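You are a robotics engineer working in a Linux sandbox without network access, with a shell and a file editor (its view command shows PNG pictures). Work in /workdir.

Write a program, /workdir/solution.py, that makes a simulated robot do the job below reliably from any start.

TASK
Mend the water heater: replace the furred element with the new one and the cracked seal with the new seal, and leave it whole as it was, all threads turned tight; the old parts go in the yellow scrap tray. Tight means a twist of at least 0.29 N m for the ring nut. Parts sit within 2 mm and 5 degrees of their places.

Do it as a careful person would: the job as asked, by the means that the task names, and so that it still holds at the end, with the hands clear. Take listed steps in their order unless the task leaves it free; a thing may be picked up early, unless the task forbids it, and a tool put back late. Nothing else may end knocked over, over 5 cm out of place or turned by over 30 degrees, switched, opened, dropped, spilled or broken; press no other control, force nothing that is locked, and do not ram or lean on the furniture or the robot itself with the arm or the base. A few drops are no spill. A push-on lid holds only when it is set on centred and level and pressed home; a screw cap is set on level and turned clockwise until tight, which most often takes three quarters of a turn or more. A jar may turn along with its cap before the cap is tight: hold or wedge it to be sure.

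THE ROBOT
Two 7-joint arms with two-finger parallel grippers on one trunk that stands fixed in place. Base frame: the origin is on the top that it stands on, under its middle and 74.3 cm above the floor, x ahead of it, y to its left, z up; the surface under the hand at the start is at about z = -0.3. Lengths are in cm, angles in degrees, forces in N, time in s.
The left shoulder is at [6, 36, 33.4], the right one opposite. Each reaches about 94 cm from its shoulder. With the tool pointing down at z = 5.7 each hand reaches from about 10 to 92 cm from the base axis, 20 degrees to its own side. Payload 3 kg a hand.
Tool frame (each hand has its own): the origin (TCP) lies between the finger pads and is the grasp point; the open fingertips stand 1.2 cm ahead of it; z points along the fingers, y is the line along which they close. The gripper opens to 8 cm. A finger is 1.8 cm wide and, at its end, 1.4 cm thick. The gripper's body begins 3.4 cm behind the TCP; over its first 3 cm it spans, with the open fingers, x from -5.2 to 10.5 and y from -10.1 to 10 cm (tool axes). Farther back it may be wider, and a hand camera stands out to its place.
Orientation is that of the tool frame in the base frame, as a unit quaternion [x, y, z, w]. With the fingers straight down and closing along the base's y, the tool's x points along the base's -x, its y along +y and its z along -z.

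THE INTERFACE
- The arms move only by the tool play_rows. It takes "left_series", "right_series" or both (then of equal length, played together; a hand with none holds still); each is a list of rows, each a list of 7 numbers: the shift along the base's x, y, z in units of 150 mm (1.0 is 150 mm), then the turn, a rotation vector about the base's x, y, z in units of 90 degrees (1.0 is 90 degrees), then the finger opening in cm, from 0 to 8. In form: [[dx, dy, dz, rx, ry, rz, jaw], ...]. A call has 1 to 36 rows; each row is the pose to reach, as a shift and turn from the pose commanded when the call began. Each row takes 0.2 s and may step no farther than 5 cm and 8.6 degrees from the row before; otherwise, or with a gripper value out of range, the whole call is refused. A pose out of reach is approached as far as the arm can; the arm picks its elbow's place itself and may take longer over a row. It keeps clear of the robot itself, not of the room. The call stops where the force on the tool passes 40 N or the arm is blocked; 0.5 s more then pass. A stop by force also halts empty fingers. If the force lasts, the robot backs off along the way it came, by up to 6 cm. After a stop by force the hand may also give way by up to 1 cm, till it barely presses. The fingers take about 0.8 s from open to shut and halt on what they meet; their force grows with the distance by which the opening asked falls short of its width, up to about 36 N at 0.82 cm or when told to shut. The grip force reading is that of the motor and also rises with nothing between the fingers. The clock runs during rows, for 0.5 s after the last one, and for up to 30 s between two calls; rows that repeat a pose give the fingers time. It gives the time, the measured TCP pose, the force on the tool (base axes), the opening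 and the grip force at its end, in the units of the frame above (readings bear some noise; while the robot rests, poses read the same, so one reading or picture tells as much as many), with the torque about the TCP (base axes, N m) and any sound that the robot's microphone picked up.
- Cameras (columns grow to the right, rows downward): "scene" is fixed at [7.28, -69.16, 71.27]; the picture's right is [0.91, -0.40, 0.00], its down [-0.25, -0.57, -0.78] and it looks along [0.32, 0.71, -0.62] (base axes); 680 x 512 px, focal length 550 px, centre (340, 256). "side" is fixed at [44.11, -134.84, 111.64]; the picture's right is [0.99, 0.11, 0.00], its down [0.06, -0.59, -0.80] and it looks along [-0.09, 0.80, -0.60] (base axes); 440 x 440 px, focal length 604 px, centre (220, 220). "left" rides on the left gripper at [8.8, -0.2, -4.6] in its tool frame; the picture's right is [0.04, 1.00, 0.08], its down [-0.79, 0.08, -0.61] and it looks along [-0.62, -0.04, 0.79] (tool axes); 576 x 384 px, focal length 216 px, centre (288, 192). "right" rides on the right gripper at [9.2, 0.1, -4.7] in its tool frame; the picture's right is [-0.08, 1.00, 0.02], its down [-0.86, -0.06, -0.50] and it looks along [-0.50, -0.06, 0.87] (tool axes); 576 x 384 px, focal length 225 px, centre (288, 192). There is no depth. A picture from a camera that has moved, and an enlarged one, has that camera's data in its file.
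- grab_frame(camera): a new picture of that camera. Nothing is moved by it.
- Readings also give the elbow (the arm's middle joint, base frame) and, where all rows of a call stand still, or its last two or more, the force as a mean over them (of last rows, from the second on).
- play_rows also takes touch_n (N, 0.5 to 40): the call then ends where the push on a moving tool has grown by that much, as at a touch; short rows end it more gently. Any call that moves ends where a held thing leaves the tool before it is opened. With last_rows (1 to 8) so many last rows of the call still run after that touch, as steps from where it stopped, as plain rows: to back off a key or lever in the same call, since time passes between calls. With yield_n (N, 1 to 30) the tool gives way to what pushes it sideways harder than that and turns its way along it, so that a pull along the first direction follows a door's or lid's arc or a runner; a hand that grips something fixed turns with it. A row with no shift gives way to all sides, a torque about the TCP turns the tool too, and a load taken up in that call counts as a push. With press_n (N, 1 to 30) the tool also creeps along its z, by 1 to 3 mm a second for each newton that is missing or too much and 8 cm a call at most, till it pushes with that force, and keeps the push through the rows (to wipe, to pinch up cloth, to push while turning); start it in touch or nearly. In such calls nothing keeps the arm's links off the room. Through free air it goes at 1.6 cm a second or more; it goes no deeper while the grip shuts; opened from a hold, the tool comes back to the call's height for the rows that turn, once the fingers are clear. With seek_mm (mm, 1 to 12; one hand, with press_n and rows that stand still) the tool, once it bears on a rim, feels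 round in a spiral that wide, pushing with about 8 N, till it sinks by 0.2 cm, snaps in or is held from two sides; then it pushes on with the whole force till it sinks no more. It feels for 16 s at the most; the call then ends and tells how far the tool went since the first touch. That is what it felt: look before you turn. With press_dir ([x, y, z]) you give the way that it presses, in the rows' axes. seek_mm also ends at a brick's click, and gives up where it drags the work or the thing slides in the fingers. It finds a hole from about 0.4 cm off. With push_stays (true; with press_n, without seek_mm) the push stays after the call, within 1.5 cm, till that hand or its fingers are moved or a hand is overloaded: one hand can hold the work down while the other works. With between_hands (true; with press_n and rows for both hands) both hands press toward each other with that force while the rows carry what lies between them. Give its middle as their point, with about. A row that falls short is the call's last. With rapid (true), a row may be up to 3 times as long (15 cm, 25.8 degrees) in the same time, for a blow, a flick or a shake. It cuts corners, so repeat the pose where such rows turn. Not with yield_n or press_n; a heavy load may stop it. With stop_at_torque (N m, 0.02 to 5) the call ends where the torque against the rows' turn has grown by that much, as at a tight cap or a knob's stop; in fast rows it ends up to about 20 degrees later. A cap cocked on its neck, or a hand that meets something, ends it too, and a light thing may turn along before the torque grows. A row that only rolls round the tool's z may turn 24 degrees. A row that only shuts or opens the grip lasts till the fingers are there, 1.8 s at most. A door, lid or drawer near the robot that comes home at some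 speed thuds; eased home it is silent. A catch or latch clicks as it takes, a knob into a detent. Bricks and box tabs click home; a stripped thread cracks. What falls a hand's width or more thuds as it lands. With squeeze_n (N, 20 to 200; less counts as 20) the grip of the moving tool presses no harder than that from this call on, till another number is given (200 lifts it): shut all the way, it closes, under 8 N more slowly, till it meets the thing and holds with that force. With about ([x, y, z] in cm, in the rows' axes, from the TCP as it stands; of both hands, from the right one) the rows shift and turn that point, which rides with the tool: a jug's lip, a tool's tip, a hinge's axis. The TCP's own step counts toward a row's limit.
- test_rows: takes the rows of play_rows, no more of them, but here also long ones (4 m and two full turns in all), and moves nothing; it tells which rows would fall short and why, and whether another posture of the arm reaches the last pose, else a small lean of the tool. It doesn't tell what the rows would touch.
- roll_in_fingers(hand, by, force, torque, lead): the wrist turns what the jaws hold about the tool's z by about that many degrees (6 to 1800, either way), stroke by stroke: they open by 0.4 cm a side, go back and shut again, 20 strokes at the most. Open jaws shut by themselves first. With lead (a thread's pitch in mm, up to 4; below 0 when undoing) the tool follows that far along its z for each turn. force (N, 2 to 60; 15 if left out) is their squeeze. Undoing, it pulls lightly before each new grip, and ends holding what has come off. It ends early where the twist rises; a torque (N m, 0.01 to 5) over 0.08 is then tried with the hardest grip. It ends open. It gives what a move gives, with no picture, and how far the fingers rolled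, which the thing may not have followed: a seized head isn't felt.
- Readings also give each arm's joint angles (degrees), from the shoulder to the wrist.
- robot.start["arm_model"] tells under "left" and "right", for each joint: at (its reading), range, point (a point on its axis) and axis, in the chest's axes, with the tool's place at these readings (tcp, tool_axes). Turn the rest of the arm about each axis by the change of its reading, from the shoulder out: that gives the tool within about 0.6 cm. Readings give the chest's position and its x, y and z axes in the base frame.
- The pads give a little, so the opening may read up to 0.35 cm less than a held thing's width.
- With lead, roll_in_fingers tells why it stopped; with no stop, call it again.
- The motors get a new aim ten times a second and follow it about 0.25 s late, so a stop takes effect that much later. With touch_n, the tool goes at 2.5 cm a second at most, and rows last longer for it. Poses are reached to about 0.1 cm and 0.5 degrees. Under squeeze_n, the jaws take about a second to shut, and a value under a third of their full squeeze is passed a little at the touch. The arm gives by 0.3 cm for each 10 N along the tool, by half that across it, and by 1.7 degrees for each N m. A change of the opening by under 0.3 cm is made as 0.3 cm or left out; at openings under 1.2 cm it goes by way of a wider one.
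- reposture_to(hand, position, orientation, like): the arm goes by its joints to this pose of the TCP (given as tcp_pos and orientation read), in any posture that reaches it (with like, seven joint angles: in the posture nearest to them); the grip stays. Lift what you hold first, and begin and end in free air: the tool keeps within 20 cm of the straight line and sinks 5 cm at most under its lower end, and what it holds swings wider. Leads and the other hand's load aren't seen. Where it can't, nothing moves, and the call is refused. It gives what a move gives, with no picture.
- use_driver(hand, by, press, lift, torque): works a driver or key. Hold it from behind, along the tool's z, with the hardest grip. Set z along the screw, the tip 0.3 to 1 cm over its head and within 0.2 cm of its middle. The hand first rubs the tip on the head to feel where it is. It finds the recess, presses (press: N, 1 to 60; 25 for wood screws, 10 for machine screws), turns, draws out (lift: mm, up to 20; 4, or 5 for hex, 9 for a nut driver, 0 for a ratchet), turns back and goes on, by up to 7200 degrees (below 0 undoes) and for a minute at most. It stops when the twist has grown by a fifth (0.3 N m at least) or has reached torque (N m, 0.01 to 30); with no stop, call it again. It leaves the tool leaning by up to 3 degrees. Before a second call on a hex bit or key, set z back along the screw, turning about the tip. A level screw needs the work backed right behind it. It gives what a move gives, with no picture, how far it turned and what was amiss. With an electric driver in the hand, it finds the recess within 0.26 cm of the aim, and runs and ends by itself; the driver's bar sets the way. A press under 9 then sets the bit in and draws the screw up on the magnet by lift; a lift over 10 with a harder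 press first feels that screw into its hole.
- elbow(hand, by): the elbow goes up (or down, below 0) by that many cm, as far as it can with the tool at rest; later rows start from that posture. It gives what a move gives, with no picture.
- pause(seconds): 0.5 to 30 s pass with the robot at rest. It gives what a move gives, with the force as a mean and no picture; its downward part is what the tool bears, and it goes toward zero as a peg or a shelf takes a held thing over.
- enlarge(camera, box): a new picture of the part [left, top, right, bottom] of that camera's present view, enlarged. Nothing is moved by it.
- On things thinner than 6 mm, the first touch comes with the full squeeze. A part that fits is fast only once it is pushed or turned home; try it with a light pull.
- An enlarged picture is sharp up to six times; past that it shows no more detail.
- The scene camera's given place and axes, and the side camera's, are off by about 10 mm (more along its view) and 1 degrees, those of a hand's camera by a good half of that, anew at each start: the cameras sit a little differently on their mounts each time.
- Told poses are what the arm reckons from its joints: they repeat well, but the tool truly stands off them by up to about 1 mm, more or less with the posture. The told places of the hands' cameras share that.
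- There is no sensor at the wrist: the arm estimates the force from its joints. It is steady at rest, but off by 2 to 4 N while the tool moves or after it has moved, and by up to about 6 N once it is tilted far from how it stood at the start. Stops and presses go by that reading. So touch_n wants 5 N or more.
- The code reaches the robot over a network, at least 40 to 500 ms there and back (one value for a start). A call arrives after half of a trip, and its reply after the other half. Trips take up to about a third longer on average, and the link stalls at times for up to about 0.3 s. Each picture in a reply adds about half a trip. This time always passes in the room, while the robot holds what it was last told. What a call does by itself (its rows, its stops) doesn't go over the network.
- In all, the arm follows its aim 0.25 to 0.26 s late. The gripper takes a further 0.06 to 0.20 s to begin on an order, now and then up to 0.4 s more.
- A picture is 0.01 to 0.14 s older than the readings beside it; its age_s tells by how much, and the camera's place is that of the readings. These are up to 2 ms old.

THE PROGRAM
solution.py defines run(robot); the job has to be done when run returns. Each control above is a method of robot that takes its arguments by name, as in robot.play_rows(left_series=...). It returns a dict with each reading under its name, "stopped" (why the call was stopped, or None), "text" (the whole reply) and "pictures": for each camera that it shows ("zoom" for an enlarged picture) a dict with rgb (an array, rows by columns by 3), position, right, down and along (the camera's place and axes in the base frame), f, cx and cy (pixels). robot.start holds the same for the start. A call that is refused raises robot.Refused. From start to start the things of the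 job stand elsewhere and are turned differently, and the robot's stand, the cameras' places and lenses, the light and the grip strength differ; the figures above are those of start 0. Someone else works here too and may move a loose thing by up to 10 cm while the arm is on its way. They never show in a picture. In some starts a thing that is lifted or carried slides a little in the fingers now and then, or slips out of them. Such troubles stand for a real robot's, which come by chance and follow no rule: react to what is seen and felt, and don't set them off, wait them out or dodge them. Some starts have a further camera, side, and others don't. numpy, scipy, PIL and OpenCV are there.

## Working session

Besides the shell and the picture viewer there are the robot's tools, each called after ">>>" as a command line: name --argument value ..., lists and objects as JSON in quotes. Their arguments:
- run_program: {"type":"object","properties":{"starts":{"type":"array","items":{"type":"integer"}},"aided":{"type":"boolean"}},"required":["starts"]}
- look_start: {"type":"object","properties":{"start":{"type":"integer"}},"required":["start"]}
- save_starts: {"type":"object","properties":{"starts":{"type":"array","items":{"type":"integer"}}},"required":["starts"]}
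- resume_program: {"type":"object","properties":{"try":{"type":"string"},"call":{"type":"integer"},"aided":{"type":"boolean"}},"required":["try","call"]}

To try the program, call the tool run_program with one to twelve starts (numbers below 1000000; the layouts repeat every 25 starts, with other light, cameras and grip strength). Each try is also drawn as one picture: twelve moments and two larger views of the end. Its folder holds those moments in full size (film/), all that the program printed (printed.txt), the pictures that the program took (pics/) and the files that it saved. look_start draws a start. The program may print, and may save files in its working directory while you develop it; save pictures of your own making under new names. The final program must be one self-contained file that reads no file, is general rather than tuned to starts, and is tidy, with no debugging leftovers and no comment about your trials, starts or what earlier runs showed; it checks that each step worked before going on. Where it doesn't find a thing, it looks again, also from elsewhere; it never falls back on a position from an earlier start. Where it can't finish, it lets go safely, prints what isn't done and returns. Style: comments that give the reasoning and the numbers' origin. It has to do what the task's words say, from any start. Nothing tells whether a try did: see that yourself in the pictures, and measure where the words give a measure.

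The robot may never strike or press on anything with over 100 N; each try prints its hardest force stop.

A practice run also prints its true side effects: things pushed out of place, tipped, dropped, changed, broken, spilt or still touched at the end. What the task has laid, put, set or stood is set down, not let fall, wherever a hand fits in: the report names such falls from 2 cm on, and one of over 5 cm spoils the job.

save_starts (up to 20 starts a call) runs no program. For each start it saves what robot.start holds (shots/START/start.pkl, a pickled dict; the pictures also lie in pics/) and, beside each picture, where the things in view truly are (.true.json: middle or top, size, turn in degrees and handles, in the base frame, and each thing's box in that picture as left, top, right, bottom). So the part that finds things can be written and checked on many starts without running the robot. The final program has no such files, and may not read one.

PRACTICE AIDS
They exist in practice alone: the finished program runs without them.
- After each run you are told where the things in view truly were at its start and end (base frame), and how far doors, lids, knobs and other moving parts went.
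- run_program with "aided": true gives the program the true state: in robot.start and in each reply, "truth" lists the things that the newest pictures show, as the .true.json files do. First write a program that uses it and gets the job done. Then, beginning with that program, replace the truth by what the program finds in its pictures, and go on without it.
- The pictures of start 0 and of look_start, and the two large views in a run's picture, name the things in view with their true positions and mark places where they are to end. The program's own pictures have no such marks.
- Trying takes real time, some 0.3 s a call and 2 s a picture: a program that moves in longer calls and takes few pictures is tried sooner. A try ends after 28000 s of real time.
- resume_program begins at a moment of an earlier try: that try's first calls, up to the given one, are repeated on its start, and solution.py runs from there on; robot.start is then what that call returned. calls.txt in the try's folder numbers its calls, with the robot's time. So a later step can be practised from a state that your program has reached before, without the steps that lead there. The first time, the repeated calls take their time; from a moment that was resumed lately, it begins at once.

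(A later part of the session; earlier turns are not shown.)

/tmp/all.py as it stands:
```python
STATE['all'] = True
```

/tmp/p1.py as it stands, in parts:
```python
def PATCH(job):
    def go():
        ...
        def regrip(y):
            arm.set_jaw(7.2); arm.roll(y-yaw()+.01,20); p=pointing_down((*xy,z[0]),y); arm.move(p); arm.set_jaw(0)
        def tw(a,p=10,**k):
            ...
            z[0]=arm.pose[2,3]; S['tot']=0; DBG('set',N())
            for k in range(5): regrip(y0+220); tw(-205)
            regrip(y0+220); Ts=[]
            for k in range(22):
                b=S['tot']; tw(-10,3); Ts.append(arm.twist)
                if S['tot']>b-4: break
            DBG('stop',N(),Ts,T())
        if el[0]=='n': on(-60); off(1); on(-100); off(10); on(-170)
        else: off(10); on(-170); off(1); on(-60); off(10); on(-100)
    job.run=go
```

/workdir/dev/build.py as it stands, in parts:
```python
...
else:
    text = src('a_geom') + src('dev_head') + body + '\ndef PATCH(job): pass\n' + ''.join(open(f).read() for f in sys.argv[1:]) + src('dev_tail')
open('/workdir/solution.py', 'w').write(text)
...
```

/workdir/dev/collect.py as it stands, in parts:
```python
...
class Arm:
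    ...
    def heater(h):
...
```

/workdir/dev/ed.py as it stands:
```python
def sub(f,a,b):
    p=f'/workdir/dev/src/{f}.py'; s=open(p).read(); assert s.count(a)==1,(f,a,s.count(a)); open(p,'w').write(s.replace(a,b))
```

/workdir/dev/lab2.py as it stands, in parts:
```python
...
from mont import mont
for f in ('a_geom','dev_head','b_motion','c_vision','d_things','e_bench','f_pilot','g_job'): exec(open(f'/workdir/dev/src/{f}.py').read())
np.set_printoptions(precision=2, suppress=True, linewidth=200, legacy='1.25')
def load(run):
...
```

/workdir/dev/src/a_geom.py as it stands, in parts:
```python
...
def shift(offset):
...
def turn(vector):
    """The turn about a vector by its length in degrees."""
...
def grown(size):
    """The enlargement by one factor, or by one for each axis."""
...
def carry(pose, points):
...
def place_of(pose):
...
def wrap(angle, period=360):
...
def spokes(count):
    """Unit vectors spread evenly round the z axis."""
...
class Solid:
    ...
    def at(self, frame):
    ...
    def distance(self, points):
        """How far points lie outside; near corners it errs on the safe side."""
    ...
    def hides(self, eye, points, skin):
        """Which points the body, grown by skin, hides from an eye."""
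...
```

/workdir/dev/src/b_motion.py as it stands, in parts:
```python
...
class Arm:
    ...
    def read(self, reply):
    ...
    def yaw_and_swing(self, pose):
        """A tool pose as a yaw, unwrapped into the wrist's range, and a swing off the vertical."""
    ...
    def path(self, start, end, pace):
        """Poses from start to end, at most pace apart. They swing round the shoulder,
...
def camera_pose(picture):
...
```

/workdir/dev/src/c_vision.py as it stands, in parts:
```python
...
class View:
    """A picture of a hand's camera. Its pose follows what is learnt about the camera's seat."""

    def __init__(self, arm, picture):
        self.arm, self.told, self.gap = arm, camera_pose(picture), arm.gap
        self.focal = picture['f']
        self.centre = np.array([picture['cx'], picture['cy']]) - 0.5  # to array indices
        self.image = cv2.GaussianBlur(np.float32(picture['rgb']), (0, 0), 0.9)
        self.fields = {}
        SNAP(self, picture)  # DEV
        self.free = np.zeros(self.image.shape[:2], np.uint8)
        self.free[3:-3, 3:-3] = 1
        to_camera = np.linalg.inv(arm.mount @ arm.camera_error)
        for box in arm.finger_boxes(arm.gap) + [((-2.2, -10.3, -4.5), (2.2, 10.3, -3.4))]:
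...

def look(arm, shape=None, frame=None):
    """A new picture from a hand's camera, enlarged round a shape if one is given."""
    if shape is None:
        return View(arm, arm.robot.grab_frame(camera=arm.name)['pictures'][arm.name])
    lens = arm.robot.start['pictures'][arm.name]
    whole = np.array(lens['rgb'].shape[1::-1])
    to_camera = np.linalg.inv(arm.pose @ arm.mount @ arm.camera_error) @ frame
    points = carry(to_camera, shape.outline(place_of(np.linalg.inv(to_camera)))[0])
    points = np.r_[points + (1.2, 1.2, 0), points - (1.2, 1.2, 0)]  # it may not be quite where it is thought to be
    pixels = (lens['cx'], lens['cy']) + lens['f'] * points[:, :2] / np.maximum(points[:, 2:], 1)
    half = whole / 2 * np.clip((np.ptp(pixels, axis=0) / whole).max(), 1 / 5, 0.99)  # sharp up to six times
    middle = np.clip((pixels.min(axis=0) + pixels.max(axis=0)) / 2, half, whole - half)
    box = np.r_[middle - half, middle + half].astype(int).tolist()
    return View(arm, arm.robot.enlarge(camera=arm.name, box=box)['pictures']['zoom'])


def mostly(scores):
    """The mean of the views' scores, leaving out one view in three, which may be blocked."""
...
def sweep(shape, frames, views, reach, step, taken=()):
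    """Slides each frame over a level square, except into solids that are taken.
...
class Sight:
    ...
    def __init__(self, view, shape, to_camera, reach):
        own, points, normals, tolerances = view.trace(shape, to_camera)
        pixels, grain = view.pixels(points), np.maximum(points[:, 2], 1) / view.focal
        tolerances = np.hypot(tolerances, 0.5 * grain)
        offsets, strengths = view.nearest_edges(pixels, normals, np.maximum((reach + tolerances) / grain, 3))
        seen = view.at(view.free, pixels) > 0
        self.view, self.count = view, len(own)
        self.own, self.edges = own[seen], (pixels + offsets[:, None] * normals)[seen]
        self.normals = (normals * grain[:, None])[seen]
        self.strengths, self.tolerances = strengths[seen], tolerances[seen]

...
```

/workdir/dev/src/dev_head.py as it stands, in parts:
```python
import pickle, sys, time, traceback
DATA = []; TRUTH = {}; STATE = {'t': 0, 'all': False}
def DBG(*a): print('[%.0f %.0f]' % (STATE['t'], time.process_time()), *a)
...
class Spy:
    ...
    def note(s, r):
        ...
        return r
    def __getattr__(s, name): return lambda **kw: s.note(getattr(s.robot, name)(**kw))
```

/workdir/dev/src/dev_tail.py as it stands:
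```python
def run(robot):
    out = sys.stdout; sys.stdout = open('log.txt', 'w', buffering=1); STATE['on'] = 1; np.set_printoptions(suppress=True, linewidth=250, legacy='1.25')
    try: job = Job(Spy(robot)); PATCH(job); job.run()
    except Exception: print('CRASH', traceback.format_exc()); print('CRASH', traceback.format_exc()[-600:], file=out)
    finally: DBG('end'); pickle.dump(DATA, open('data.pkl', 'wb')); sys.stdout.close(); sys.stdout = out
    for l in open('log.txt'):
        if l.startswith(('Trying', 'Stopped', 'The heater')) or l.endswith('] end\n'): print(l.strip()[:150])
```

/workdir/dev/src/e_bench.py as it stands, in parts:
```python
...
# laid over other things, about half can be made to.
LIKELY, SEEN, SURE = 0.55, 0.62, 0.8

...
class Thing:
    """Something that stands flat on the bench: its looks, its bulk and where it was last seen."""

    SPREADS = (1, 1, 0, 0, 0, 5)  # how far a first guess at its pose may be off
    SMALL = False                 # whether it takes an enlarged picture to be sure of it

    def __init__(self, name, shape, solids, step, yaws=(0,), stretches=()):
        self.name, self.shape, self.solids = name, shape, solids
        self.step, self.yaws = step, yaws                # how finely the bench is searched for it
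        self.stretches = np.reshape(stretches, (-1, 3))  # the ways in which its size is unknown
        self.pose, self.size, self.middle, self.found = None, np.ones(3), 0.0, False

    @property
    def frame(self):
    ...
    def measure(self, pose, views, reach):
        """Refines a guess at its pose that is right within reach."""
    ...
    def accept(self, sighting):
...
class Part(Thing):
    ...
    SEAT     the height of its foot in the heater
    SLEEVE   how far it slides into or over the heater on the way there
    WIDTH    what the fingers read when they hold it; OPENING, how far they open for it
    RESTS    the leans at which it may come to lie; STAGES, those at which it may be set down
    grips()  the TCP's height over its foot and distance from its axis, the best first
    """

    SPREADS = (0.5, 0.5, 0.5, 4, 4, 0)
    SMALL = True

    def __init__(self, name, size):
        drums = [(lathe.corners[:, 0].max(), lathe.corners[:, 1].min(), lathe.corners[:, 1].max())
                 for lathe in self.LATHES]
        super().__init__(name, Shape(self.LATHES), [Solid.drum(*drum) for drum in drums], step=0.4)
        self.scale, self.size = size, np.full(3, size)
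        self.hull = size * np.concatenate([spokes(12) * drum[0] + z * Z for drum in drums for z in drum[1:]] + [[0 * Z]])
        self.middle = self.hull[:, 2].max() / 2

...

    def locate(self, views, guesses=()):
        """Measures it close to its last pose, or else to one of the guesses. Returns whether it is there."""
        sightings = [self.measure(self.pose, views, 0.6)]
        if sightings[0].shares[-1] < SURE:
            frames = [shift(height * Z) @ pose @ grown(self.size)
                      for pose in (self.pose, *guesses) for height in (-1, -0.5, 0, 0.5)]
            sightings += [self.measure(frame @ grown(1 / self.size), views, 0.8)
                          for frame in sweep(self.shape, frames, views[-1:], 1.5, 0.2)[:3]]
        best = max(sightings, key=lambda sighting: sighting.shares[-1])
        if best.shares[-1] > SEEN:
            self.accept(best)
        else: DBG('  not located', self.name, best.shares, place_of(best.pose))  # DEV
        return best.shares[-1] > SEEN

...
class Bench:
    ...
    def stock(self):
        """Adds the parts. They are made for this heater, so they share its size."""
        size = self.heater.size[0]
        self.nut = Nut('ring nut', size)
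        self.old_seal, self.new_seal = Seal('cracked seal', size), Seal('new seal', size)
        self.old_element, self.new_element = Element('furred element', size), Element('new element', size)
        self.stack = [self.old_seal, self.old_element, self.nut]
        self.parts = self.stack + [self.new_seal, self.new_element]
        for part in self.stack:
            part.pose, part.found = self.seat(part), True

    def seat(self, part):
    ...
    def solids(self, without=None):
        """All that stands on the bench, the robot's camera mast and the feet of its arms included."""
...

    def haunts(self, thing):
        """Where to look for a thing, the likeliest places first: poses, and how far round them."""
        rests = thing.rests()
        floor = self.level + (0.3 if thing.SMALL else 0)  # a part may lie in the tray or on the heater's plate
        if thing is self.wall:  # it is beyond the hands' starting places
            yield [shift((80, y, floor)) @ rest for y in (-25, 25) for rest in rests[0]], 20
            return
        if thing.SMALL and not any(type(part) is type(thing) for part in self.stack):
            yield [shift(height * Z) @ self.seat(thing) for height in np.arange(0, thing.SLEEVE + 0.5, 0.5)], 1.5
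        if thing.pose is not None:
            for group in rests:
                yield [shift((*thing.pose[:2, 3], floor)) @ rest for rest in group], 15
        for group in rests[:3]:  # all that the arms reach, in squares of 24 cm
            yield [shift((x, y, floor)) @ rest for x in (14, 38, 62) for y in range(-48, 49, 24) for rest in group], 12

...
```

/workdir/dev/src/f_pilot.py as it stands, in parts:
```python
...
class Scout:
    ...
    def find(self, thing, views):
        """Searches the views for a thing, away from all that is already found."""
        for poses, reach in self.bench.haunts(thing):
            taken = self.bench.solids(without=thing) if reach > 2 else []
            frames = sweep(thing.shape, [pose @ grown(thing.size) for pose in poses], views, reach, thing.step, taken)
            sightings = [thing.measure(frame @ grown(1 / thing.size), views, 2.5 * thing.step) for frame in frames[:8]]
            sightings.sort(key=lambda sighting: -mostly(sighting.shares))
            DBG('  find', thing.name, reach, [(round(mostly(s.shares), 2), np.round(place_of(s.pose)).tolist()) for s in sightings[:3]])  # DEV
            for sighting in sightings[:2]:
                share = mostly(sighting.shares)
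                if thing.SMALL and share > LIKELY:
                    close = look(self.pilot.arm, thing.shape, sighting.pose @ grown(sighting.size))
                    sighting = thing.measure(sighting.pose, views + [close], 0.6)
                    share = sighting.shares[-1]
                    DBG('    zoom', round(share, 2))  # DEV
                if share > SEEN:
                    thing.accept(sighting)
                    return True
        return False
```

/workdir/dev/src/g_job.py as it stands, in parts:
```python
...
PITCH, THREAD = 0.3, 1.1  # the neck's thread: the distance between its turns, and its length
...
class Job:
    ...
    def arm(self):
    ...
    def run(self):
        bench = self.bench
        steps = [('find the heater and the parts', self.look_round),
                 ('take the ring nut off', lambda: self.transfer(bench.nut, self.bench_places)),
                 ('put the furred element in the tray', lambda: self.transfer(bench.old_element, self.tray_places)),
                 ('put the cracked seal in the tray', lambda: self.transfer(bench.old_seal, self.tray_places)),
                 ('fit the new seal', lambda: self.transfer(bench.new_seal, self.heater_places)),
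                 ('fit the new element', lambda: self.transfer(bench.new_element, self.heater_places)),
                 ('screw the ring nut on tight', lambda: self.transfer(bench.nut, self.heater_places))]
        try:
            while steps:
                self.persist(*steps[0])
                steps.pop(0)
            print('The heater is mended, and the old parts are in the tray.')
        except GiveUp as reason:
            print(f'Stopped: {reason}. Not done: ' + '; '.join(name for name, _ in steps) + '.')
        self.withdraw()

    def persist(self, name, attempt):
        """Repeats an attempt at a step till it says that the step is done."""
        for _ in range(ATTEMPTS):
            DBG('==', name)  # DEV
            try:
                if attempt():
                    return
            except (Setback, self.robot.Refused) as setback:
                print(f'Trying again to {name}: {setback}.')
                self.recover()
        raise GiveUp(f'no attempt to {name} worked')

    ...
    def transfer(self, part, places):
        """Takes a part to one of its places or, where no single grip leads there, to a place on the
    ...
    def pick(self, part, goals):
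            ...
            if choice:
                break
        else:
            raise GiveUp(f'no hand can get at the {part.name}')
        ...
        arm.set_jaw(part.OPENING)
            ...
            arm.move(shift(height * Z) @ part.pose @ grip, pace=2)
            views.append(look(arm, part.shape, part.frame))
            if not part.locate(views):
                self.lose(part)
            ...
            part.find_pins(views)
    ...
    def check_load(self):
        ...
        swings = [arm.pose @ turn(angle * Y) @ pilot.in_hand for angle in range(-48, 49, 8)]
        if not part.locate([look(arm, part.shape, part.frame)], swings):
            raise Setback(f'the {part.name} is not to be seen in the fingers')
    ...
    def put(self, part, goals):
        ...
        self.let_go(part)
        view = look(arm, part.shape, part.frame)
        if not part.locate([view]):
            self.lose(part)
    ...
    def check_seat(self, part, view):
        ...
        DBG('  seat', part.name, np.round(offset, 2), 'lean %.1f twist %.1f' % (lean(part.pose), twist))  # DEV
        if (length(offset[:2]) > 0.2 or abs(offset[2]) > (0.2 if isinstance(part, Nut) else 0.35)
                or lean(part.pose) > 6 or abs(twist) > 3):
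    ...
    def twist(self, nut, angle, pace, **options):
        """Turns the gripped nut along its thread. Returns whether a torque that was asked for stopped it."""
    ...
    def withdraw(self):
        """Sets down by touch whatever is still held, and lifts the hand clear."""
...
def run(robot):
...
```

```bash
cd /workdir && for d in $(ls -d runs/* | tail -2); do echo $d; cat $d/log.txt | cut -c1-400 | tr -d "'(),"; done
```

```text
runs/039_start104
[460 0] set 0 -14.0 [11.6 14.9] [33.2 2.8 13.2] el -94.0 z 14.79 Fz 5.3 T 0.01
[553 0] stop -1198 -133.0 [10.5 13.8] [33.2 2.8 12.2] el -95.0 z 13.64 Fz 1.4 T 0.39 [-0.1 -0.02 -0.03 -0.08 0.01 0.05 0.06 0.01 -0.11 0.02 -0.08 0.06 0.01 0.02 -0.06 -0.12 0.1 0.39] [-0.04 0.02 -0.15 -0.12]
[636 1] free 1213 -1.0 [12.3 15.7] [33.2 2.8 14.0] el -95.0 z 15.6 Fz -1.7 T -0.17
[647 1] set 0 -101.0 [11.6 14.9] [33.2 2.8 13.2] el -95.0 z 14.84 Fz 5.5 T -0.12
[739 1] stop -1197 141.0 [10.5 13.8] [33.2 2.8 12.2] el -95.0 z 13.76 Fz -0.7 T 0.23 [-0.04 -0.08 0.05 -0.08 -0.03 0.11 -0.06 -0.09 -0.01 0.06 0.03 -0.17 0.09 -0.02 -0.01 -0.08 0.07 0.23] [0.1 0.0 -0.2 -0.09]
[822 1] free 1209 -88.0 [12.4 15.7] [33.2 2.9 14.1] el -95.0 z 15.65 Fz -2.2 T -0.12
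[837 1] set 0 101.0 [11.6 14.9] [33.2 2.8 13.2] el -95.0 z 14.86 Fz 5.0 T 0.05
[931 1] stop -1200 -19.0 [10.5 13.8] [33.2 2.8 12.2] el -95.0 z 13.83 Fz 5.6 T 0.49 [-0.02 -0.04 -0.17 -0.07 0.09 -0.02 0.02 0.07 -0.05 -0.02 0.0 -0.04 -0.05 0.0 0.05 -0.11 0.16 0.58 0.49] [0.09 -0.09 -0.2 -0.3]
[931 1] end
runs/040_start104
[166 1] free 1133 -43.0 [12.4 15.7] [33.2 2.8 14.0] el -95.0 z 15.76 Fz 1.7 T -0.03
[181 1] set 0 148.0 [11.6 14.9] [33.2 2.8 13.2] el -95.0 z 14.96 Fz 8.4 T 0.27
CRASH Traceback most recent call last:
  File "solution.py" line 1551 in run
    try: job = JobSpyrobot; PATCHjob; job.run
                                            ~~~~~~~^^
  File "solution.py" line 1545 in go
    else: off10; on-170; off1; on-60; off10; on-100
                   ~~^^^^^^
  File "solution.py" line 1538 in on
    for k in range5: regripy0+220; tw-205
                       ~~~~~~^^^^^^^^
  File "solution.py" line 1520 in regrip
    arm.set_jaw7.2; arm.rolly-yaw+.0120; p=pointing_down*xyz[0]y; arm.movep; arm.set_jaw0
                      ~~~~~~~~^^^^^^^^^^^^^^^^
  File "solution.py" line 349 in roll
    return self.play[[0 0 lead * a / 360 / ROW_CM 0 0 a / ROW_DEGREES self.jaw] for a in angles] **options
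           ~~~~~~~~~^^^^^^^^^^^^^^^^^^^^^^^^^^^^^^^^^^^^^^^^^^^^^^^^^^^^^^^^^^^^^^^^^^^^^^^^^^^^^^^^^^^^^^^^^^^^^^^
  File "solution.py" line 314 in play
    raise Setbacka pose was out of reach
<run_path>.Setback: a pose was out of reach

[184 1] end
```

```bash
cd /workdir && awk '($2>184 && $2<191)' runs/029_start104/calls.txt | tr '\n' ';'; grep -c heard runs/029_start104/log.txt; sed -i 's/arm.roll(y-yaw()+.01,20); p=pointing_down((\*xy,z\[0\]),y); arm.move(p);/p=pointing_down((*xy,z[0]),y); arm.move(p); arm.move(p);/; s/else: off(10); on(-170); off(1); on(-60); off(10); on(-100)/else: on(-100)/' /tmp/p1.py; python3 dev/build.py /tmp/p1.py; ls start0/pics runs/029_start104/pics | head -20
```

```text
82 184.8 s play_rows;83 188.9 s play_rows;84 189.0 s enlarge;85 189.6 s test_rows;0
1555 lines
runs/029_start104/pics:
000_left.json
000_left.png
000_right.json
000_right.png
000_scene.json
000_scene.png
000_side.json
000_side.png
006_right.json
006_right.png
009_right.json
009_right.png
013_right.json
013_right.png
015_right.json
015_right.png
018_zoom.json
018_zoom.png
020_zoom.json
```

>>> resume_program --try "029_start104" --call 83 --aided true

```text
start 104: the program ran to its end; ended at 306 s after 60 calls; force stops 0; side effects: wj ht nut is still touched; picture: runs/041_start104/film.png
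truly, at the start (base frame, cm): new seal middle [20.8, 4.9, 0.2], turned -166.0 degrees; new element middle [32.0, -28.8, 6.0], turned -151.0 degrees; ring nut middle [33.2, 2.8, 12.2], turned -95.0 degrees; furred element middle [33.2, 2.8, 10.6], turned -95.0 degrees; yellow scrap tray top [35.7, 22.7, 0.1], turned -96.0 degrees; leaflet middle [63.7, 34.0, 14.1], turned -95.0 degrees; yellow scrap tray middle [35.7, 22.7, 1.2], turned -96.0 degrees
truly, at the end (base frame, cm): new seal middle [20.8, 4.9, 0.2], turned -166.0 degrees; new element middle [32.0, -28.8, 6.0], turned -151.0 degrees; ring nut middle [33.2, 2.8, 12.2], turned 1.0 degrees; furred element middle [33.2, 2.8, 10.6], turned -95.0 degrees; yellow scrap tray top [35.7, 22.7, 0.1], turned -96.0 degrees; element stand middle [34.6, -12.2, 4.4], turned -111.0 degrees; yellow scrap tray middle [35.7, 22.7, 1.2], turned -96.0 degrees; leaflet middle [63.7, 34.0, 14.1], turned -95.0 degrees
[306 1] end
```

```bash
cd /workdir && for d in $(ls -d runs/* | tail -1); do echo $d; cat $d/log.txt | cut -c1-400 | tr -d "'(),"; done; grep -l . runs/0*/printed.txt | xargs grep -il "leaflet" | head; ls runs/003_start0 runs/003_start0/pics runs/004_start0/pics
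```

```text
runs/041_start104
[201 0] set 0 45.0 [11.6 14.9] [33.2 2.8 13.2] el -95.0 z 14.84 Fz 9.9 T 0.16
[306 1] stop -1123 1.0 [10.5 13.9] [33.2 2.8 12.2] el -95.0 z 13.83 Fz 2.7 T 1.11 [0.25 0.19 0.27 0.13 0.07 0.17 0.09 0.5 0.61 0.37 1.11] [1.1 1.07 1.06 1.06]
[306 1] end
runs/003_start0/printed.txt
runs/009_start0/printed.txt
runs/003_start0:
calls.txt
film
film.png
pics
printed.txt
solution.py

runs/003_start0/pics:
000_left.json
000_left.png
000_right.json
000_right.png
000_scene.json
000_scene.png
000_side.json
000_side.png
002_right.json
002_right.png
004_right.json
004_right.png
005_zoom.json
005_zoom.png
006_zoom.json
006_zoom.png
007_zoom.json
007_zoom.png
009_zoom.json
009_zoom.png
012_right.json
012_right.png
013_zoom.json
013_zoom.png

runs/004_start0/pics:
000_left.json
000_left.png
000_right.json
000_right.png
000_scene.json
000_scene.png
000_side.json
000_side.png
006_scene.json
006_scene.png
009_scene.json
009_scene.png
012_scene.json
012_scene.png
015_scene.json
015_scene.png
018_scene.json
018_scene.png
021_scene.json
021_scene.png
022_zoom.json
022_zoom.png
```

```bash
cd /workdir && python3 - <<'E'
import sys; sys.path.insert(0,'dev'); from ed import sub
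# occlusion by known things
sub('c_vision','''    """A picture of a hand's camera. Its pose follows what is learnt about the camera's seat."""

    def __init__(self, arm, picture):
        self.arm, self.told, self.gap = arm, camera_pose(picture), arm.gap
''','''    """A picture of a hand's camera, and the solids known to screen parts of it.
    Its pose follows what is learnt about the camera's seat."""

    def __init__(self, arm, picture, screens=()):
        self.arm, self.told, self.screens = arm, camera_pose(picture), screens
''')
sub('c_vision','def look(arm, shape=None, frame=None):','def look(arm, shape=None, frame=None, screens=()):')
sub('c_vision',"box=box)['pictures']['zoom'])","box=box)['pictures']['zoom'], screens)")
sub('c_vision','''        seen = view.at(view.free, pixels) > 0
''','''        seen = view.at(view.free, pixels) > 0
        for screen in view.screens:
            seen &= ~screen.hides(place_of(view.pose), carry(view.pose, points), -0.1)
''')
sub('e_bench','''    def locate(self, views, guesses=()):
        """Measures it close to its last pose, or else to one of the guesses. Returns whether it is there."""
        sightings = [self.measure(self.pose, views, 0.6)]
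        if sightings[0].shares[-1] < SURE:
            frames = [shift(height * Z) @ pose @ grown(self.size)
                      for pose in (self.pose, *guesses) for height in (-1, -0.5, 0, 0.5)]
            sightings += [self.measure(frame @ grown(1 / self.size), views, 0.8)
                          for frame in sweep(self.shape, frames, views[-1:], 1.5, 0.2)[:3]]
        best = max(sightings, key=lambda sighting: sighting.shares[-1])
''','''    def locate(self, views, guesses):
        """Measures it close to the first guess, or else to another. Returns whether the last view shows it."""
        def best_of(poses, reach, *known):
            return max([*known, *(self.measure(pose, views, reach) for pose in poses)], key=lambda each: each.shares[-1])

        best = best_of(guesses[:1], 0.3)
        if best.shares[-1] < SURE:
            frames = [shift(height * Z) @ pose @ grown(self.size) for pose in guesses for height in (-1, -0.5, 0, 0.5)]
            frames = sweep(self.shape, frames, views[-1:], 1.5, 0.2)[:3]
            best = best_of([guesses[0]] + [frame @ grown(1 / self.size) for frame in frames], 0.6, best)
        for _ in range(2):  # rims run side by side, 0.3 cm apart, and a fit may have settled on the wrong one
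            if best.shares[-1] < PLAIN:
                best = best_of([shift(0.3 * spoke) @ best.pose for spoke in spokes(6)], 0.3, best)
''')
sub('e_bench','LIKELY, SEEN, SURE = 0.55, 0.62, 0.8','LIKELY, SEEN, SURE, PLAIN = 0.55, 0.65, 0.8, 0.9')
sub('e_bench','''    def haunts(self, thing):''','''    def close_up(self, arm, part, pose):
        """An enlarged picture of a part in a pose, screened by what stands near the line of sight."""
        sight = np.linspace(place_of(arm.pose @ arm.mount), carry(pose, part.middle * Z), 20)
        screens = [solid for solid in self.solids(without=part) if solid.distance(sight).min() < part.middle + 3]
        return look(arm, part.shape, pose @ grown(part.size), screens)

    def haunts(self, thing):''')
sub('e_bench','''for height in np.arange(0, thing.SLEEVE + 0.5, 0.5)], 1.5''','''for height in np.arange(0.3, thing.SLEEVE + 0.5, 0.5)], 1.5''')
sub('f_pilot','''                share = mostly(sighting.shares)
                if thing.SMALL and share > LIKELY:
                    close = look(self.pilot.arm, thing.shape, sighting.pose @ grown(sighting.size))
                    sighting = thing.measure(sighting.pose, views + [close], 0.6)
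                    share = sighting.shares[-1]
                    DBG('    zoom', round(share, 2))  # DEV
                if share > SEEN:
                    thing.accept(sighting)
                    return True
''','''                if not isinstance(thing, Part):
                    if mostly(sighting.shares) > SEEN:
                        thing.accept(sighting)
                elif mostly(sighting.shares) > LIKELY:  # it is small, so it takes an enlarged picture to be sure
                    thing.locate(views + [self.bench.close_up(self.pilot.arm, thing, sighting.pose)], [sighting.pose])
                    # The heater's bare neck looks like a seal that has sunk into it.
                    thing.found = thing.found and thing.pose[2, 3] > poses[0][2, 3] - 0.8
                if thing.found:
                    return True
''')
sub('e_bench','''    SMALL = False                 # whether it takes an enlarged picture to be sure of it
''','')
sub('e_bench','''    SMALL = True
''','')
sub('e_bench','''        floor = self.level + (0.3 if thing.SMALL else 0)  # a part may lie in the tray or on the heater's plate
''','''        floor = self.level + 0.3 * isinstance(thing, Part)  # a part may lie in the tray or on the heater's plate
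''')
sub('e_bench','if thing.SMALL and not any','if isinstance(thing, Part) and not any')
sub('e_bench','''        self.parts = self.stack + [self.new_seal, self.new_element]''','''        self.parts = [self.new_seal, self.new_element] + self.stack''')
sub('g_job','''            views.append(look(arm, part.shape, part.frame))
            if not part.locate(views):''','''            views.append(self.bench.close_up(arm, part, part.pose))
            if not part.locate(views, [part.pose]):''')
sub('g_job','''        if not part.locate([look(arm, part.shape, part.frame)], swings):''','''        if not part.locate([self.bench.close_up(arm, part, part.pose)], [part.pose] + swings):''')
sub('g_job','''        view = look(arm, part.shape, part.frame)
        if not part.locate([view]):''','''        view = bench.close_up(arm, part, part.pose)
        if not part.locate([view], [part.pose]):''')
sub('g_job',"abs(offset[2]) > (0.2","offset[2] > (0.2")
sub('g_job',"DBG('==', name)  # DEV","DBG('==', name, 'call', STATE['n']); CHECKPOINT(self, name)  # DEV")
sub('g_job',"        try:\n            while steps:","        del steps[:[n for n, _ in steps].index(STATE.get('step', steps[0][0]))]  # DEV\n        try:\n            while steps:")
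sub('dev_head',"STATE = {'t': 0, 'all': False}","STATE = {'t': 0, 'all': False, 'n': 0}")
sub('dev_head',"    def __getattr__(s, name): return lambda **kw: s.note(getattr(s.robot, name)(**kw))","""    def __getattr__(s, name):
        def call(**kw): STATE['n'] += 1; return s.note(getattr(s.robot, name)(**kw))
        return call
def ALL(job): b = job.bench; return [b.heater, b.leaflet, b.wall, b.tray, b.stand] + b.parts
def CHECKPOINT(job, name):
    if 'on' not in STATE or not job.bench.parts: return
    pickle.dump(dict(step=name, things={t.name: (t.pose, t.size, t.found) for t in ALL(job)}, stack=[t.name for t in job.bench.stack], level=job.bench.level, pin=job.pin_yaw, scale=job.bench.nut.scale, arm=job.arm.name, load=job.pilot.load and job.pilot.load.name, in_hand=job.pilot.in_hand, truth=dict(TRUTH),
        arms={a.name: dict(camera_error=a.camera_error, calibrated=a.calibrated, parked=a.parked, jaw=a.jaw) for a in job.pilot.arms}), open('ck_%d.pkl' % STATE['n'], 'wb'))
def RESTORE(job, blob, n):
    c = pickle.loads(blob); b = job.bench; STATE['step'] = c['step']; STATE['n'] = n; TRUTH.update(c['truth'])
    b.heater.pose, b.heater.size = np.eye(4), np.full(3, c['scale']); b.stock(); by = {t.name: t for t in ALL(job)}
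    for k, v in c['things'].items(): by[k].pose, by[k].size, by[k].found = v
    b.stack = [by[k] for k in c['stack']]; b.level = c['level']; job.pin_yaw = c['pin']; job.pilot.load = by.get(c['load']); job.pilot.in_hand = c['in_hand']
    for a in job.pilot.arms:
        a.__dict__.update(c['arms'][a.name])
        if a.name == c['arm']: job.pilot.arm = a""")
sub('dev_tail',"PATCH(job); job.run()","CK and RESTORE(job, *CK); PATCH(job); job.run()")
s=open('dev/build.py').read()
s=s.replace("''.join(open(f).read() for f in sys.argv[1:])","'CK = None\\n' + ''.join('CK = (%r, %s)\\n' % (open(f, 'rb').read(), re.findall(r'ck_(\\d+)', f)[0]) if f.endswith('.pkl') else open(f).read() for f in sys.argv[1:])")
open('dev/build.py','w').write(s)
E
python3 dev/build.py /tmp/all.py
```

```text
1538 lines
```

>>> run_program --starts '[0,102]' --aided true

```text
start 0: the program ran to its end; ended at 640 s after 315 calls; force stops 0; side effects: none; picture: runs/042_start0/film.png
truly, at the start (base frame, cm): new seal middle [21.3, -27.7, 0.1], turned -154.0 degrees; new element middle [24.3, -16.7, 5.7], turned 133.0 degrees; ring nut middle [34.1, 2.6, 11.6], turned -91.0 degrees; furred element middle [34.1, 2.6, 10.1], turned -91.0 degrees; yellow scrap tray top [28.9, 22.1, 0.1], turned -80.0 degrees; leaflet middle [57.1, 29.4, 13.2], turned -84.0 degrees; element stand middle [44.1, -21.7, 4.2], turned -4.0 degrees
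truly, at the end (base frame, cm): new seal middle [34.2, 2.6, 11.6], turned -55.0 degrees; new element middle [34.1, 2.6, 10.1], turned 90.0 degrees; ring nut middle [34.1, 2.6, 11.5], turned 45.0 degrees; furred element middle [24.1, 21.1, 6.0], turned -79.0 degrees; cracked seal middle [31.2, 24.5, 0.5], turned 40.0 degrees; yellow scrap tray top [28.9, 22.1, 0.1], turned -80.0 degrees; yellow scrap tray middle [28.9, 22.1, 1.1], turned -80.0 degrees; element stand middle [44.1, -21.7, 4.2], turned -4.0 degrees; leaflet middle [57.1, 29.4, 13.2], turned -84.0 degrees
Trying again to fit the new seal: the new seal lies otherwise than the grip was chosen for.
The heater is mended, and the old parts are in the tray.
[640 47] end

start 102: the program ran to its end; ended at 583 s after 272 calls; force stops 0; side effects: none; picture: runs/042_start102/film.png
truly, at the start (base frame, cm): new seal middle [26.9, -3.0, -0.1], turned -38.0 degrees; new element middle [17.7, 1.5, 5.5], turned -35.0 degrees; ring nut middle [33.7, 8.7, 11.5], turned -89.0 degrees; furred element middle [33.7, 8.7, 10.0], turned -89.0 degrees; yellow scrap tray top [25.8, 29.3, -0.2], turned -85.0 degrees; leaflet middle [55.5, 34.5, 12.3], turned -89.0 degrees
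truly, at the end (base frame, cm): new element middle [33.7, 8.7, 10.0], turned -89.0 degrees; ring nut middle [33.7, 8.7, 11.4], turned 128.0 degrees; furred element middle [25.3, 34.3, 5.9], turned -65.0 degrees; cracked seal middle [26.2, 24.2, 0.3], turned -105.0 degrees; yellow scrap tray top [25.8, 29.3, -0.2], turned -85.0 degrees; yellow scrap tray middle [25.8, 29.3, 1.0], turned -85.0 degrees; element stand middle [35.1, -18.3, 4.0], turned -52.0 degrees; leaflet middle [55.5, 34.5, 12.3], turned -89.0 degrees
The heater is mended, and the old parts are in the tray.
[583 40] end
```

```bash
cd /workdir && for r in 042_start0 042_start102; do grep -E "==|  go |seat" runs/$r/log.txt | cut -c1-120; grep -E "\[0\.[34]5\]" runs/$r/log.txt | cut -c1-140; done; grep -B4 "Trying" runs/042_start0/log.txt | cut -c1-170
```

```text
[0 0] == find the heater and the parts call 0
[63 16] == take the ring nut off call 31
[77 18]   go right [34.1  2.6 13.1] [164.0, array([0., 0., 0.])] cost 0.7 (0, 0)
[197 18]   go right [55.1 -3.4  2.8] [70.0, array([ 0., -0.,  0.])] cost 2.3 None
[207 19] == put the furred element in the tray call 97
[217 20]   go right [34.1  2.6 14.4] [104.0, array([-0., -0., -0.])] cost 0.1 (0, 0)
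[237 23]   go right [24.1 21.  10.5] [116.0, array([-0.,  0., -0.])] cost 1.0 None
[248 23] == put the cracked seal in the tray call 122
[261 27]   go right [32.   2.  12.8] [104.0, array([0., 0., 0.])] cost 2.0 (2, 0)
[280 30]   go right [33.  23.3  1.8] [236.0, array([ 5., -1., -0.])] cost 6.8 None
[291 30] == fit the new seal call 148
[351 38]   go left [ 23.1 -29.1   1.6] [-135.0, array([ -3., -12.,   0.])] cost 8.6 (2, 0)
[362 38] == fit the new seal call 178
[380 43]   go left [ 22.9 -29.2   1.3] [-135.0, array([-0., -1.,  0.])] cost 2.3 (2, 0)
[397 44]   go left [35.3  4.3 12.9] [-36.0, array([-0., -0., -0.])] cost 0.6 None
[408 44]   seat new seal [ 0.04 -0.01  0.14] lean 2.5 twist -0.0
[408 44] == fit the new element call 205
[416 44]   go left [ 24.4 -16.8  10.3] [-120.0, array([ 0., -0., -0.])] cost 0.1 (0, 0)
[432 45]   go left [34.1  2.6 14.4] [-163.0, array([0., 0., 0.])] cost 0.7 None
[448 45]   seat new element [-0.02  0.03 -0.02] lean 0.3 twist -0.2
[448 45] == screw the ring nut on tight call 231
[460 46]   go left [55.2 -3.4  2.7] [-50.0, array([ 0., -0., -0.])] cost 0.5 (0, 0)
[478 46]   go left [34.1  2.6 14.2] [-171.0, array([ 0.,  0., -0.])] cost 0.8 None
[636 47]   seat ring nut [ 0.   -0.02 -0.18] lean 0.6 twist -0.0
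[511 46]       l [34.11, 2.61, 14.01] F [0.7, -1.8, -0.5] T -0.22 gap 5.83 35.7 [ -15    5   63  150   -9   28 -149] [0.35]   [ 0.    0.   -
[529 46]       l [34.11, 2.62, 13.82] F [-4.1, 3.3, 1.4] T -0.12 gap 5.69 36.1 [ -17    6   65  150  -11   28 -148] [0.35]   [ 0.    0.   -0
[543 46]       l [34.24, 2.61, 13.91] F [-0.1, 0.7, 0.1] T -0.29 gap 5.83 35.4 [  7   3  42 150  -5  28  49] [0.35] the torque grew by the  
[551 46]       l [34.15, 2.61, 13.9] F [0.5, 0.6, -0.9] T -0.16 gap 5.8 35.9 [  6   3  43 149  -5  28  34] [0.45]   [ 0.    0.   -0.01]
[563 46]       l [34.21, 2.58, 13.61] F [4.1, 2.3, 0.4] T -0.29 gap 5.83 35.5 [ -10    6   59  149  -10   28 -148] [0.35]   [ 0.    0.   -0.
[582 46]       l [34.14, 2.61, 13.53] F [1.8, 4.0, 1.8] T -0.28 gap 5.83 35.7 [ -10    6   58  150  -11   28 -148] [0.35]   [ 0.    0.   -0.
[601 46]       l [34.09, 2.62, 13.32] F [-5.5, 5.5, 2.2] T -0.07 gap 5.69 36.1 [ -10    6   58  150  -12   28 -147] [0.35]   [ 0.    0.   -0
[619 46]       l [34.13, 2.62, 13.21] F [3.2, -2.4, 0.4] T -0.21 gap 5.76 33.8 [  -6    6   54  150  -11   27 -114] [0.35] the torque grew b
[626 46]       l [34.11, 2.61, 13.2] F [-4.4, 6.0, 12.1] T 0.0 gap 5.69 33.1 [  -7    6   55  150  -11   27 -120] [0.45] the torque grew by 
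[632 46]       l [34.11, 2.62, 13.2] F [4.4, -3.7, -0.4] T -0.19 gap 5.69 36.0 [  -7    6   55  150  -11   27 -122] [0.45] the torque grew b
[0 0] == find the heater and the parts call 0
[66 17] == take the ring nut off call 31
[84 18]   go right [33.7  8.7 13.1] [166.0, array([-0.,  0., -0.])] cost 0.6 (0, 0)
[193 19]   go right [54.7  2.7  2.6] [92.0, array([ 0., -0., -0.])] cost 2.3 None
[206 19] == put the furred element in the tray call 90
[218 21]   go right [33.7  8.7 14.4] [106.0, array([0., 0., 0.])] cost 0.0 (0, 0)
[241 23]   go right [25.3 34.3 10.4] [130.0, array([-0.,  0.,  0.])] cost 1.1 None
[253 24] == put the cracked seal in the tray call 115
[267 27]   go right [31.5  8.1 12.8] [106.0, array([-0.,  0., -0.])] cost 2.0 (2, 0)
[286 30]   go right [24.  24.2  1.7] [90.0, array([ 5., -1.,  0.])] cost 5.2 None
[298 31] == fit the new seal call 140
[327 36]   go right [25.8 -1.1  0.9] [30.0, array([-2., -0.,  0.])] cost 13.2 (2, 0)
[344 36]   go right [31.7  7.9 12.7] [111.0, array([ 0., -1.,  0.])] cost 0.1 None
[356 37]   seat new seal [ 0.01 -0.04  0.08] lean 0.8 twist 0.0
[356 37] == fit the new element call 170
[377 37]   go right [17.8  1.5 10. ] [135.0, array([ 0.,  9., -0.])] cost 2.3 (0, 10)
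[394 38]   go right [33.7  8.7 14.4] [81.0, array([-0., 11.,  0.])] cost 0.3 None
[412 38]   seat new element [-0.03  0.    0.05] lean 0.3 twist 0.2
[412 38] == screw the ring nut on tight call 201
[423 39]   go right [54.7  2.8  2.6] [90.0, array([0., 1., 0.])] cost 0.2 (0, 0)
[440 40]   go right [33.7  8.7 14.3] [111.0, array([ 0.,  0., -0.])] cost 0.1 None
[579 40]   seat ring nut [ 0.04 -0.06 -0.07] lean 0.1 twist -0.0
[467 40]       r [33.78, 8.7, 14.06] F [5.1, -1.1, 1.1] T 0.1 gap 5.92 24.1 [-12  41  71 128 -54  51 101] [0.35]   [ 0.    0.   -0.18]
[488 40]       r [33.74, 8.69, 13.93] F [0.8, 0.5, 1.1] T 0.09 gap 5.94 24.3 [-12  42  71 128 -55  51 102] [0.35]   [ 0.    0.   -0.18]
[507 40]       r [33.74, 8.66, 13.67] F [4.6, -0.4, 0.2] T 0.05 gap 5.8 24.1 [-12  42  71 128 -56  51 102] [0.35]   [ 0.    0.   -0.18]
[527 40]       r [33.7, 8.67, 13.47] F [1.1, 2.7, 0.7] T 0.15 gap 5.92 24.2 [-12  43  71 128 -56  51 102] [0.35]   [ 0.    0.   -0.18]
[546 40]       r [33.79, 8.66, 13.33] F [7.7, 4.6, 2.4] T -0.03 gap 5.94 23.9 [-12  44  71 128 -56  51 103] [0.35]   [ 0.    0.   -0.18]
[561 40]       r [33.75, 8.67, 13.24] F [2.4, 2.2, -0.1] T -0.29 gap 5.8 24.0 [-18  65  81 126 -74  69 -71] [0.35] the torque grew by the  [
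[568 40]       r [33.73, 8.68, 13.31] F [0.5, -1.0, 0.2] T 0.08 gap 5.8 23.7 [-18  65  81 126 -73  69 -70] [0.45] the torque grew by the  [ 
[575 40]       r [33.59, 8.69, 13.26] F [0.8, -1.2, 0.9] T -0.02 gap 5.77 24.0 [-18  64  81 126 -73  69 -70] [0.45] the torque grew by the  
[351 38]   go left [ 23.1 -29.1   1.6] [-135.0, array([ -3., -12.,   0.])] cost 8.6 (2, 0)
[353 38]       l [23.1, -29.02, 10.55] F [0.2, 1.1, 0.5] T -0.26 gap 1.76 0.1 [ 46  40  30 105 -17  32 -53] []   [0 0 0]
[354 38]       l [23.12, -29.22, 10.57] F [1.1, 1.8, 0.8] T 0.02 gap 1.76 0.0 [ 46  40  30 105 -17  32 -53] []   [-0.02 -0.1   0.02]
[354 38]   saw#45 new seal  [ 21.29 -27.68  -0.4 ] lean 0.7 yaw 0.0 s 1.011 [0.93] ERR [-0.    0.02 -0.04] tilt 0 dyaw 64.0
Trying again to fit the new seal: the new seal lies otherwise than the grip was chosen for.
```

```bash
cd /workdir && cat > /tmp/count.py <<'E'
def counting(job):
    R=job.robot
    def screw_down(nut):
        arm=job.arm; S={'tot':0}
        def tw(a,p):
            y=arm.yaw_and_swing(arm.pose)[0]; n=TRUTH['ring nut']['yaw']; job.twist(nut,a,p); d=arm.yaw_and_swing(arm.pose)[0]-y; d+=wrap(TRUTH['ring nut']['yaw']-n-d); S['tot']+=d; return d
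        for k in range(5): job.regrip(nut,110); tw(-205,10)
        job.regrip(nut,110); Ts=[]
        for k in range(22):
            d=tw(-10,3); Ts.append(arm.twist)
            if d>-4: break
        out=[]
        for _ in range(4): arm.read(R.pause(seconds=.5)); out.append(arm.twist)
        print('Stopped', round(S['tot']), Ts[-6:], out, TRUTH['ring nut']['foot_top_z'])
    job.screw_down=screw_down
def do(job,*steps):
    def go():
        for n,p in steps: job.persist(n, lambda: job.transfer(getattr(job.bench,n), getattr(job,p+'_places')))
        job.withdraw()
    counting(job); job.run=go
E
echo "def PATCH(job): do(job,('old_element','heater'),('nut','heater'))" > /tmp/p1.py; python3 dev/build.py /tmp/count.py /tmp/p1.py runs/042_start0/ck_97.pkl
```

```text
1559 lines
```

>>> resume_program --try "042_start0" --call 97 --aided true

```text
start 0: the program ran to its end; ended at 412 s after 112 calls; force stops 0; side effects: none; picture: runs/043_start0/film.png
truly, at the start (base frame, cm): new seal middle [21.3, -27.7, 0.1], turned -154.0 degrees; new element middle [24.3, -16.7, 5.7], turned 133.0 degrees; ring nut middle [34.1, 2.6, 11.6], turned -91.0 degrees; furred element middle [34.1, 2.6, 10.1], turned -91.0 degrees; yellow scrap tray top [28.9, 22.1, 0.1], turned -80.0 degrees; leaflet middle [57.1, 29.4, 13.2], turned -84.0 degrees; element stand middle [44.1, -21.7, 4.2], turned -4.0 degrees
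truly, at the end (base frame, cm): new seal middle [21.3, -27.7, 0.1], turned -154.0 degrees; new element middle [24.3, -16.7, 5.7], turned 133.0 degrees; ring nut middle [34.1, 2.6, 11.6], turned -100.0 degrees; furred element middle [34.1, 2.6, 10.1], turned -91.0 degrees; yellow scrap tray top [28.9, 22.1, 0.1], turned -80.0 degrees; yellow scrap tray middle [28.9, 22.1, 1.1], turned -80.0 degrees; element stand middle [44.1, -21.7, 4.2], turned -4.0 degrees; leaflet middle [57.1, 29.4, 13.2], turned -84.0 degrees
Stopped -1210 [0.01, 0.21, 0.3, 0.44, 0.66, 0.26] [0.2, 0.22, 0.2, 0.21] [10.0, 13.1]
[412 4] end
```

```bash
cd /workdir && echo "def PATCH(job): do(job,('new_element','heater'),('nut','heater'))" > /tmp/p1.py; python3 dev/build.py /tmp/count.py /tmp/p1.py runs/042_start0/ck_122.pkl
```

```text
1559 lines
```

>>> resume_program --try "042_start0" --call 122 --aided true

```text
start 0: the program ran to its end; ended at 499 s after 132 calls; force stops 0; side effects: none; picture: runs/044_start0/film.png
truly, at the start (base frame, cm): new seal middle [21.3, -27.7, 0.1], turned -154.0 degrees; new element middle [24.3, -16.7, 5.7], turned 133.0 degrees; ring nut middle [34.1, 2.6, 11.6], turned -91.0 degrees; furred element middle [34.1, 2.6, 10.1], turned -91.0 degrees; yellow scrap tray top [28.9, 22.1, 0.1], turned -80.0 degrees; leaflet middle [57.1, 29.4, 13.2], turned -84.0 degrees; element stand middle [44.1, -21.7, 4.2], turned -4.0 degrees
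truly, at the end (base frame, cm): new seal middle [21.3, -27.7, 0.1], turned -154.0 degrees; new element middle [34.2, 2.6, 10.1], turned 90.0 degrees; ring nut middle [34.1, 2.6, 11.6], turned -161.0 degrees; furred element middle [24.1, 21.0, 6.0], turned -79.0 degrees; cracked seal middle [34.1, 2.6, 11.6], turned -91.0 degrees; yellow scrap tray top [28.9, 22.1, 0.1], turned -80.0 degrees; yellow scrap tray middle [28.9, 22.1, 1.1], turned -80.0 degrees; element stand middle [44.1, -21.7, 4.2], turned -4.0 degrees; leaflet middle [57.1, 29.4, 13.2], turned -84.0 degrees
Stopped -1211 [-0.19, 0.0, 0.12, 0.37, 0.52, 1.09] [0.97, 0.99, 0.99, 0.96] [10.0, 13.1]
[499 5] end
```

```bash
cd /workdir && cat > /tmp/yawseal.py <<'E'
def yawed(job, seal, target):
    t=TRUTH[seal.name]; seal.pose=shift(place_of(seal.pose))@turn(t['yaw']*Z)
    g=seal.grasps; seal.grasps=lambda: [(c,i,p) for i,(c,l,p) in enumerate(g())]
    hp=job.heater_places
    def places(part):
        if part is not seal: return hp(part)
        return [(0, shift(place_of(job.bench.seat(part)))@turn(target*Z))]
    job.heater_places=places
E
echo "def PATCH(job): yawed(job,job.bench.new_seal,-91); do(job,('new_seal','heater'),('new_element','heater'),('nut','heater'))" > /tmp/p1.py; python3 dev/build.py /tmp/count.py /tmp/yawseal.py /tmp/p1.py runs/042_start0/ck_178.pkl
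```

```text
1567 lines
```

>>> resume_program --try "042_start0" --call 178 --aided true

```text
start 0: the program ran to its end; ended at 619 s after 142 calls; force stops 0; side effects: none; picture: runs/045_start0/film.png
truly, at the start (base frame, cm): new seal middle [21.3, -27.7, 0.1], turned -154.0 degrees; new element middle [24.3, -16.7, 5.7], turned 133.0 degrees; ring nut middle [34.1, 2.6, 11.6], turned -91.0 degrees; furred element middle [34.1, 2.6, 10.1], turned -91.0 degrees; yellow scrap tray top [28.9, 22.1, 0.1], turned -80.0 degrees; leaflet middle [57.1, 29.4, 13.2], turned -84.0 degrees; element stand middle [44.1, -21.7, 4.2], turned -4.0 degrees
truly, at the end (base frame, cm): new seal middle [34.1, 2.5, 11.6], turned -91.0 degrees; new element middle [34.1, 2.6, 10.1], turned 88.0 degrees; ring nut middle [34.1, 2.6, 11.5], turned 170.0 degrees; furred element middle [24.1, 21.1, 6.0], turned -79.0 degrees; cracked seal middle [31.2, 24.5, 0.5], turned 40.0 degrees; yellow scrap tray top [28.9, 22.1, 0.1], turned -80.0 degrees; yellow scrap tray middle [28.9, 22.1, 1.1], turned -80.0 degrees; element stand middle [44.1, -21.7, 4.2], turned -4.0 degrees; leaflet middle [57.1, 29.4, 13.2], turned -84.0 degrees
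Stopped -1239 [0.0, 0.0, 0.0, -0.07, -0.06, -0.07] [-0.03, 0.0, -0.09, -0.13] [9.9, 13.1]
[619 9] end
```

```bash
cd /workdir && echo "def PATCH(job): yawed(job,job.bench.old_seal,-91); do(job,('old_seal','heater'),('new_element','heater'),('nut','heater'))" > /tmp/p1.py; python3 dev/build.py /tmp/count.py /tmp/yawseal.py /tmp/p1.py runs/042_start0/ck_122.pkl
```

```text
1567 lines
```

>>> resume_program --try "042_start0" --call 122 --aided true

```text
start 0: the program ran to its end; ended at 532 s after 156 calls; force stops 0; side effects: none; picture: runs/046_start0/film.png
truly, at the start (base frame, cm): new seal middle [21.3, -27.7, 0.1], turned -154.0 degrees; new element middle [24.3, -16.7, 5.7], turned 133.0 degrees; ring nut middle [34.1, 2.6, 11.6], turned -91.0 degrees; furred element middle [34.1, 2.6, 10.1], turned -91.0 degrees; yellow scrap tray top [28.9, 22.1, 0.1], turned -80.0 degrees; leaflet middle [57.1, 29.4, 13.2], turned -84.0 degrees; element stand middle [44.1, -21.7, 4.2], turned -4.0 degrees
truly, at the end (base frame, cm): new seal middle [21.3, -27.7, 0.1], turned -154.0 degrees; new element middle [34.1, 2.6, 10.1], turned 90.0 degrees; ring nut middle [34.1, 2.6, 11.6], turned 161.0 degrees; furred element middle [24.1, 21.0, 6.0], turned -79.0 degrees; cracked seal middle [34.1, 2.6, 11.6], turned -93.0 degrees; yellow scrap tray top [28.9, 22.1, 0.1], turned -80.0 degrees; yellow scrap tray middle [28.9, 22.1, 1.1], turned -80.0 degrees; element stand middle [44.1, -21.7, 4.2], turned -4.0 degrees; leaflet middle [57.1, 29.4, 13.2], turned -84.0 degrees
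Stopped -1210 [-0.04, 0.11, 0.17, 0.19, 0.59, 0.56] [0.51, 0.51, 0.47, 0.52] [10.0, 13.1]
[532 10] end
```

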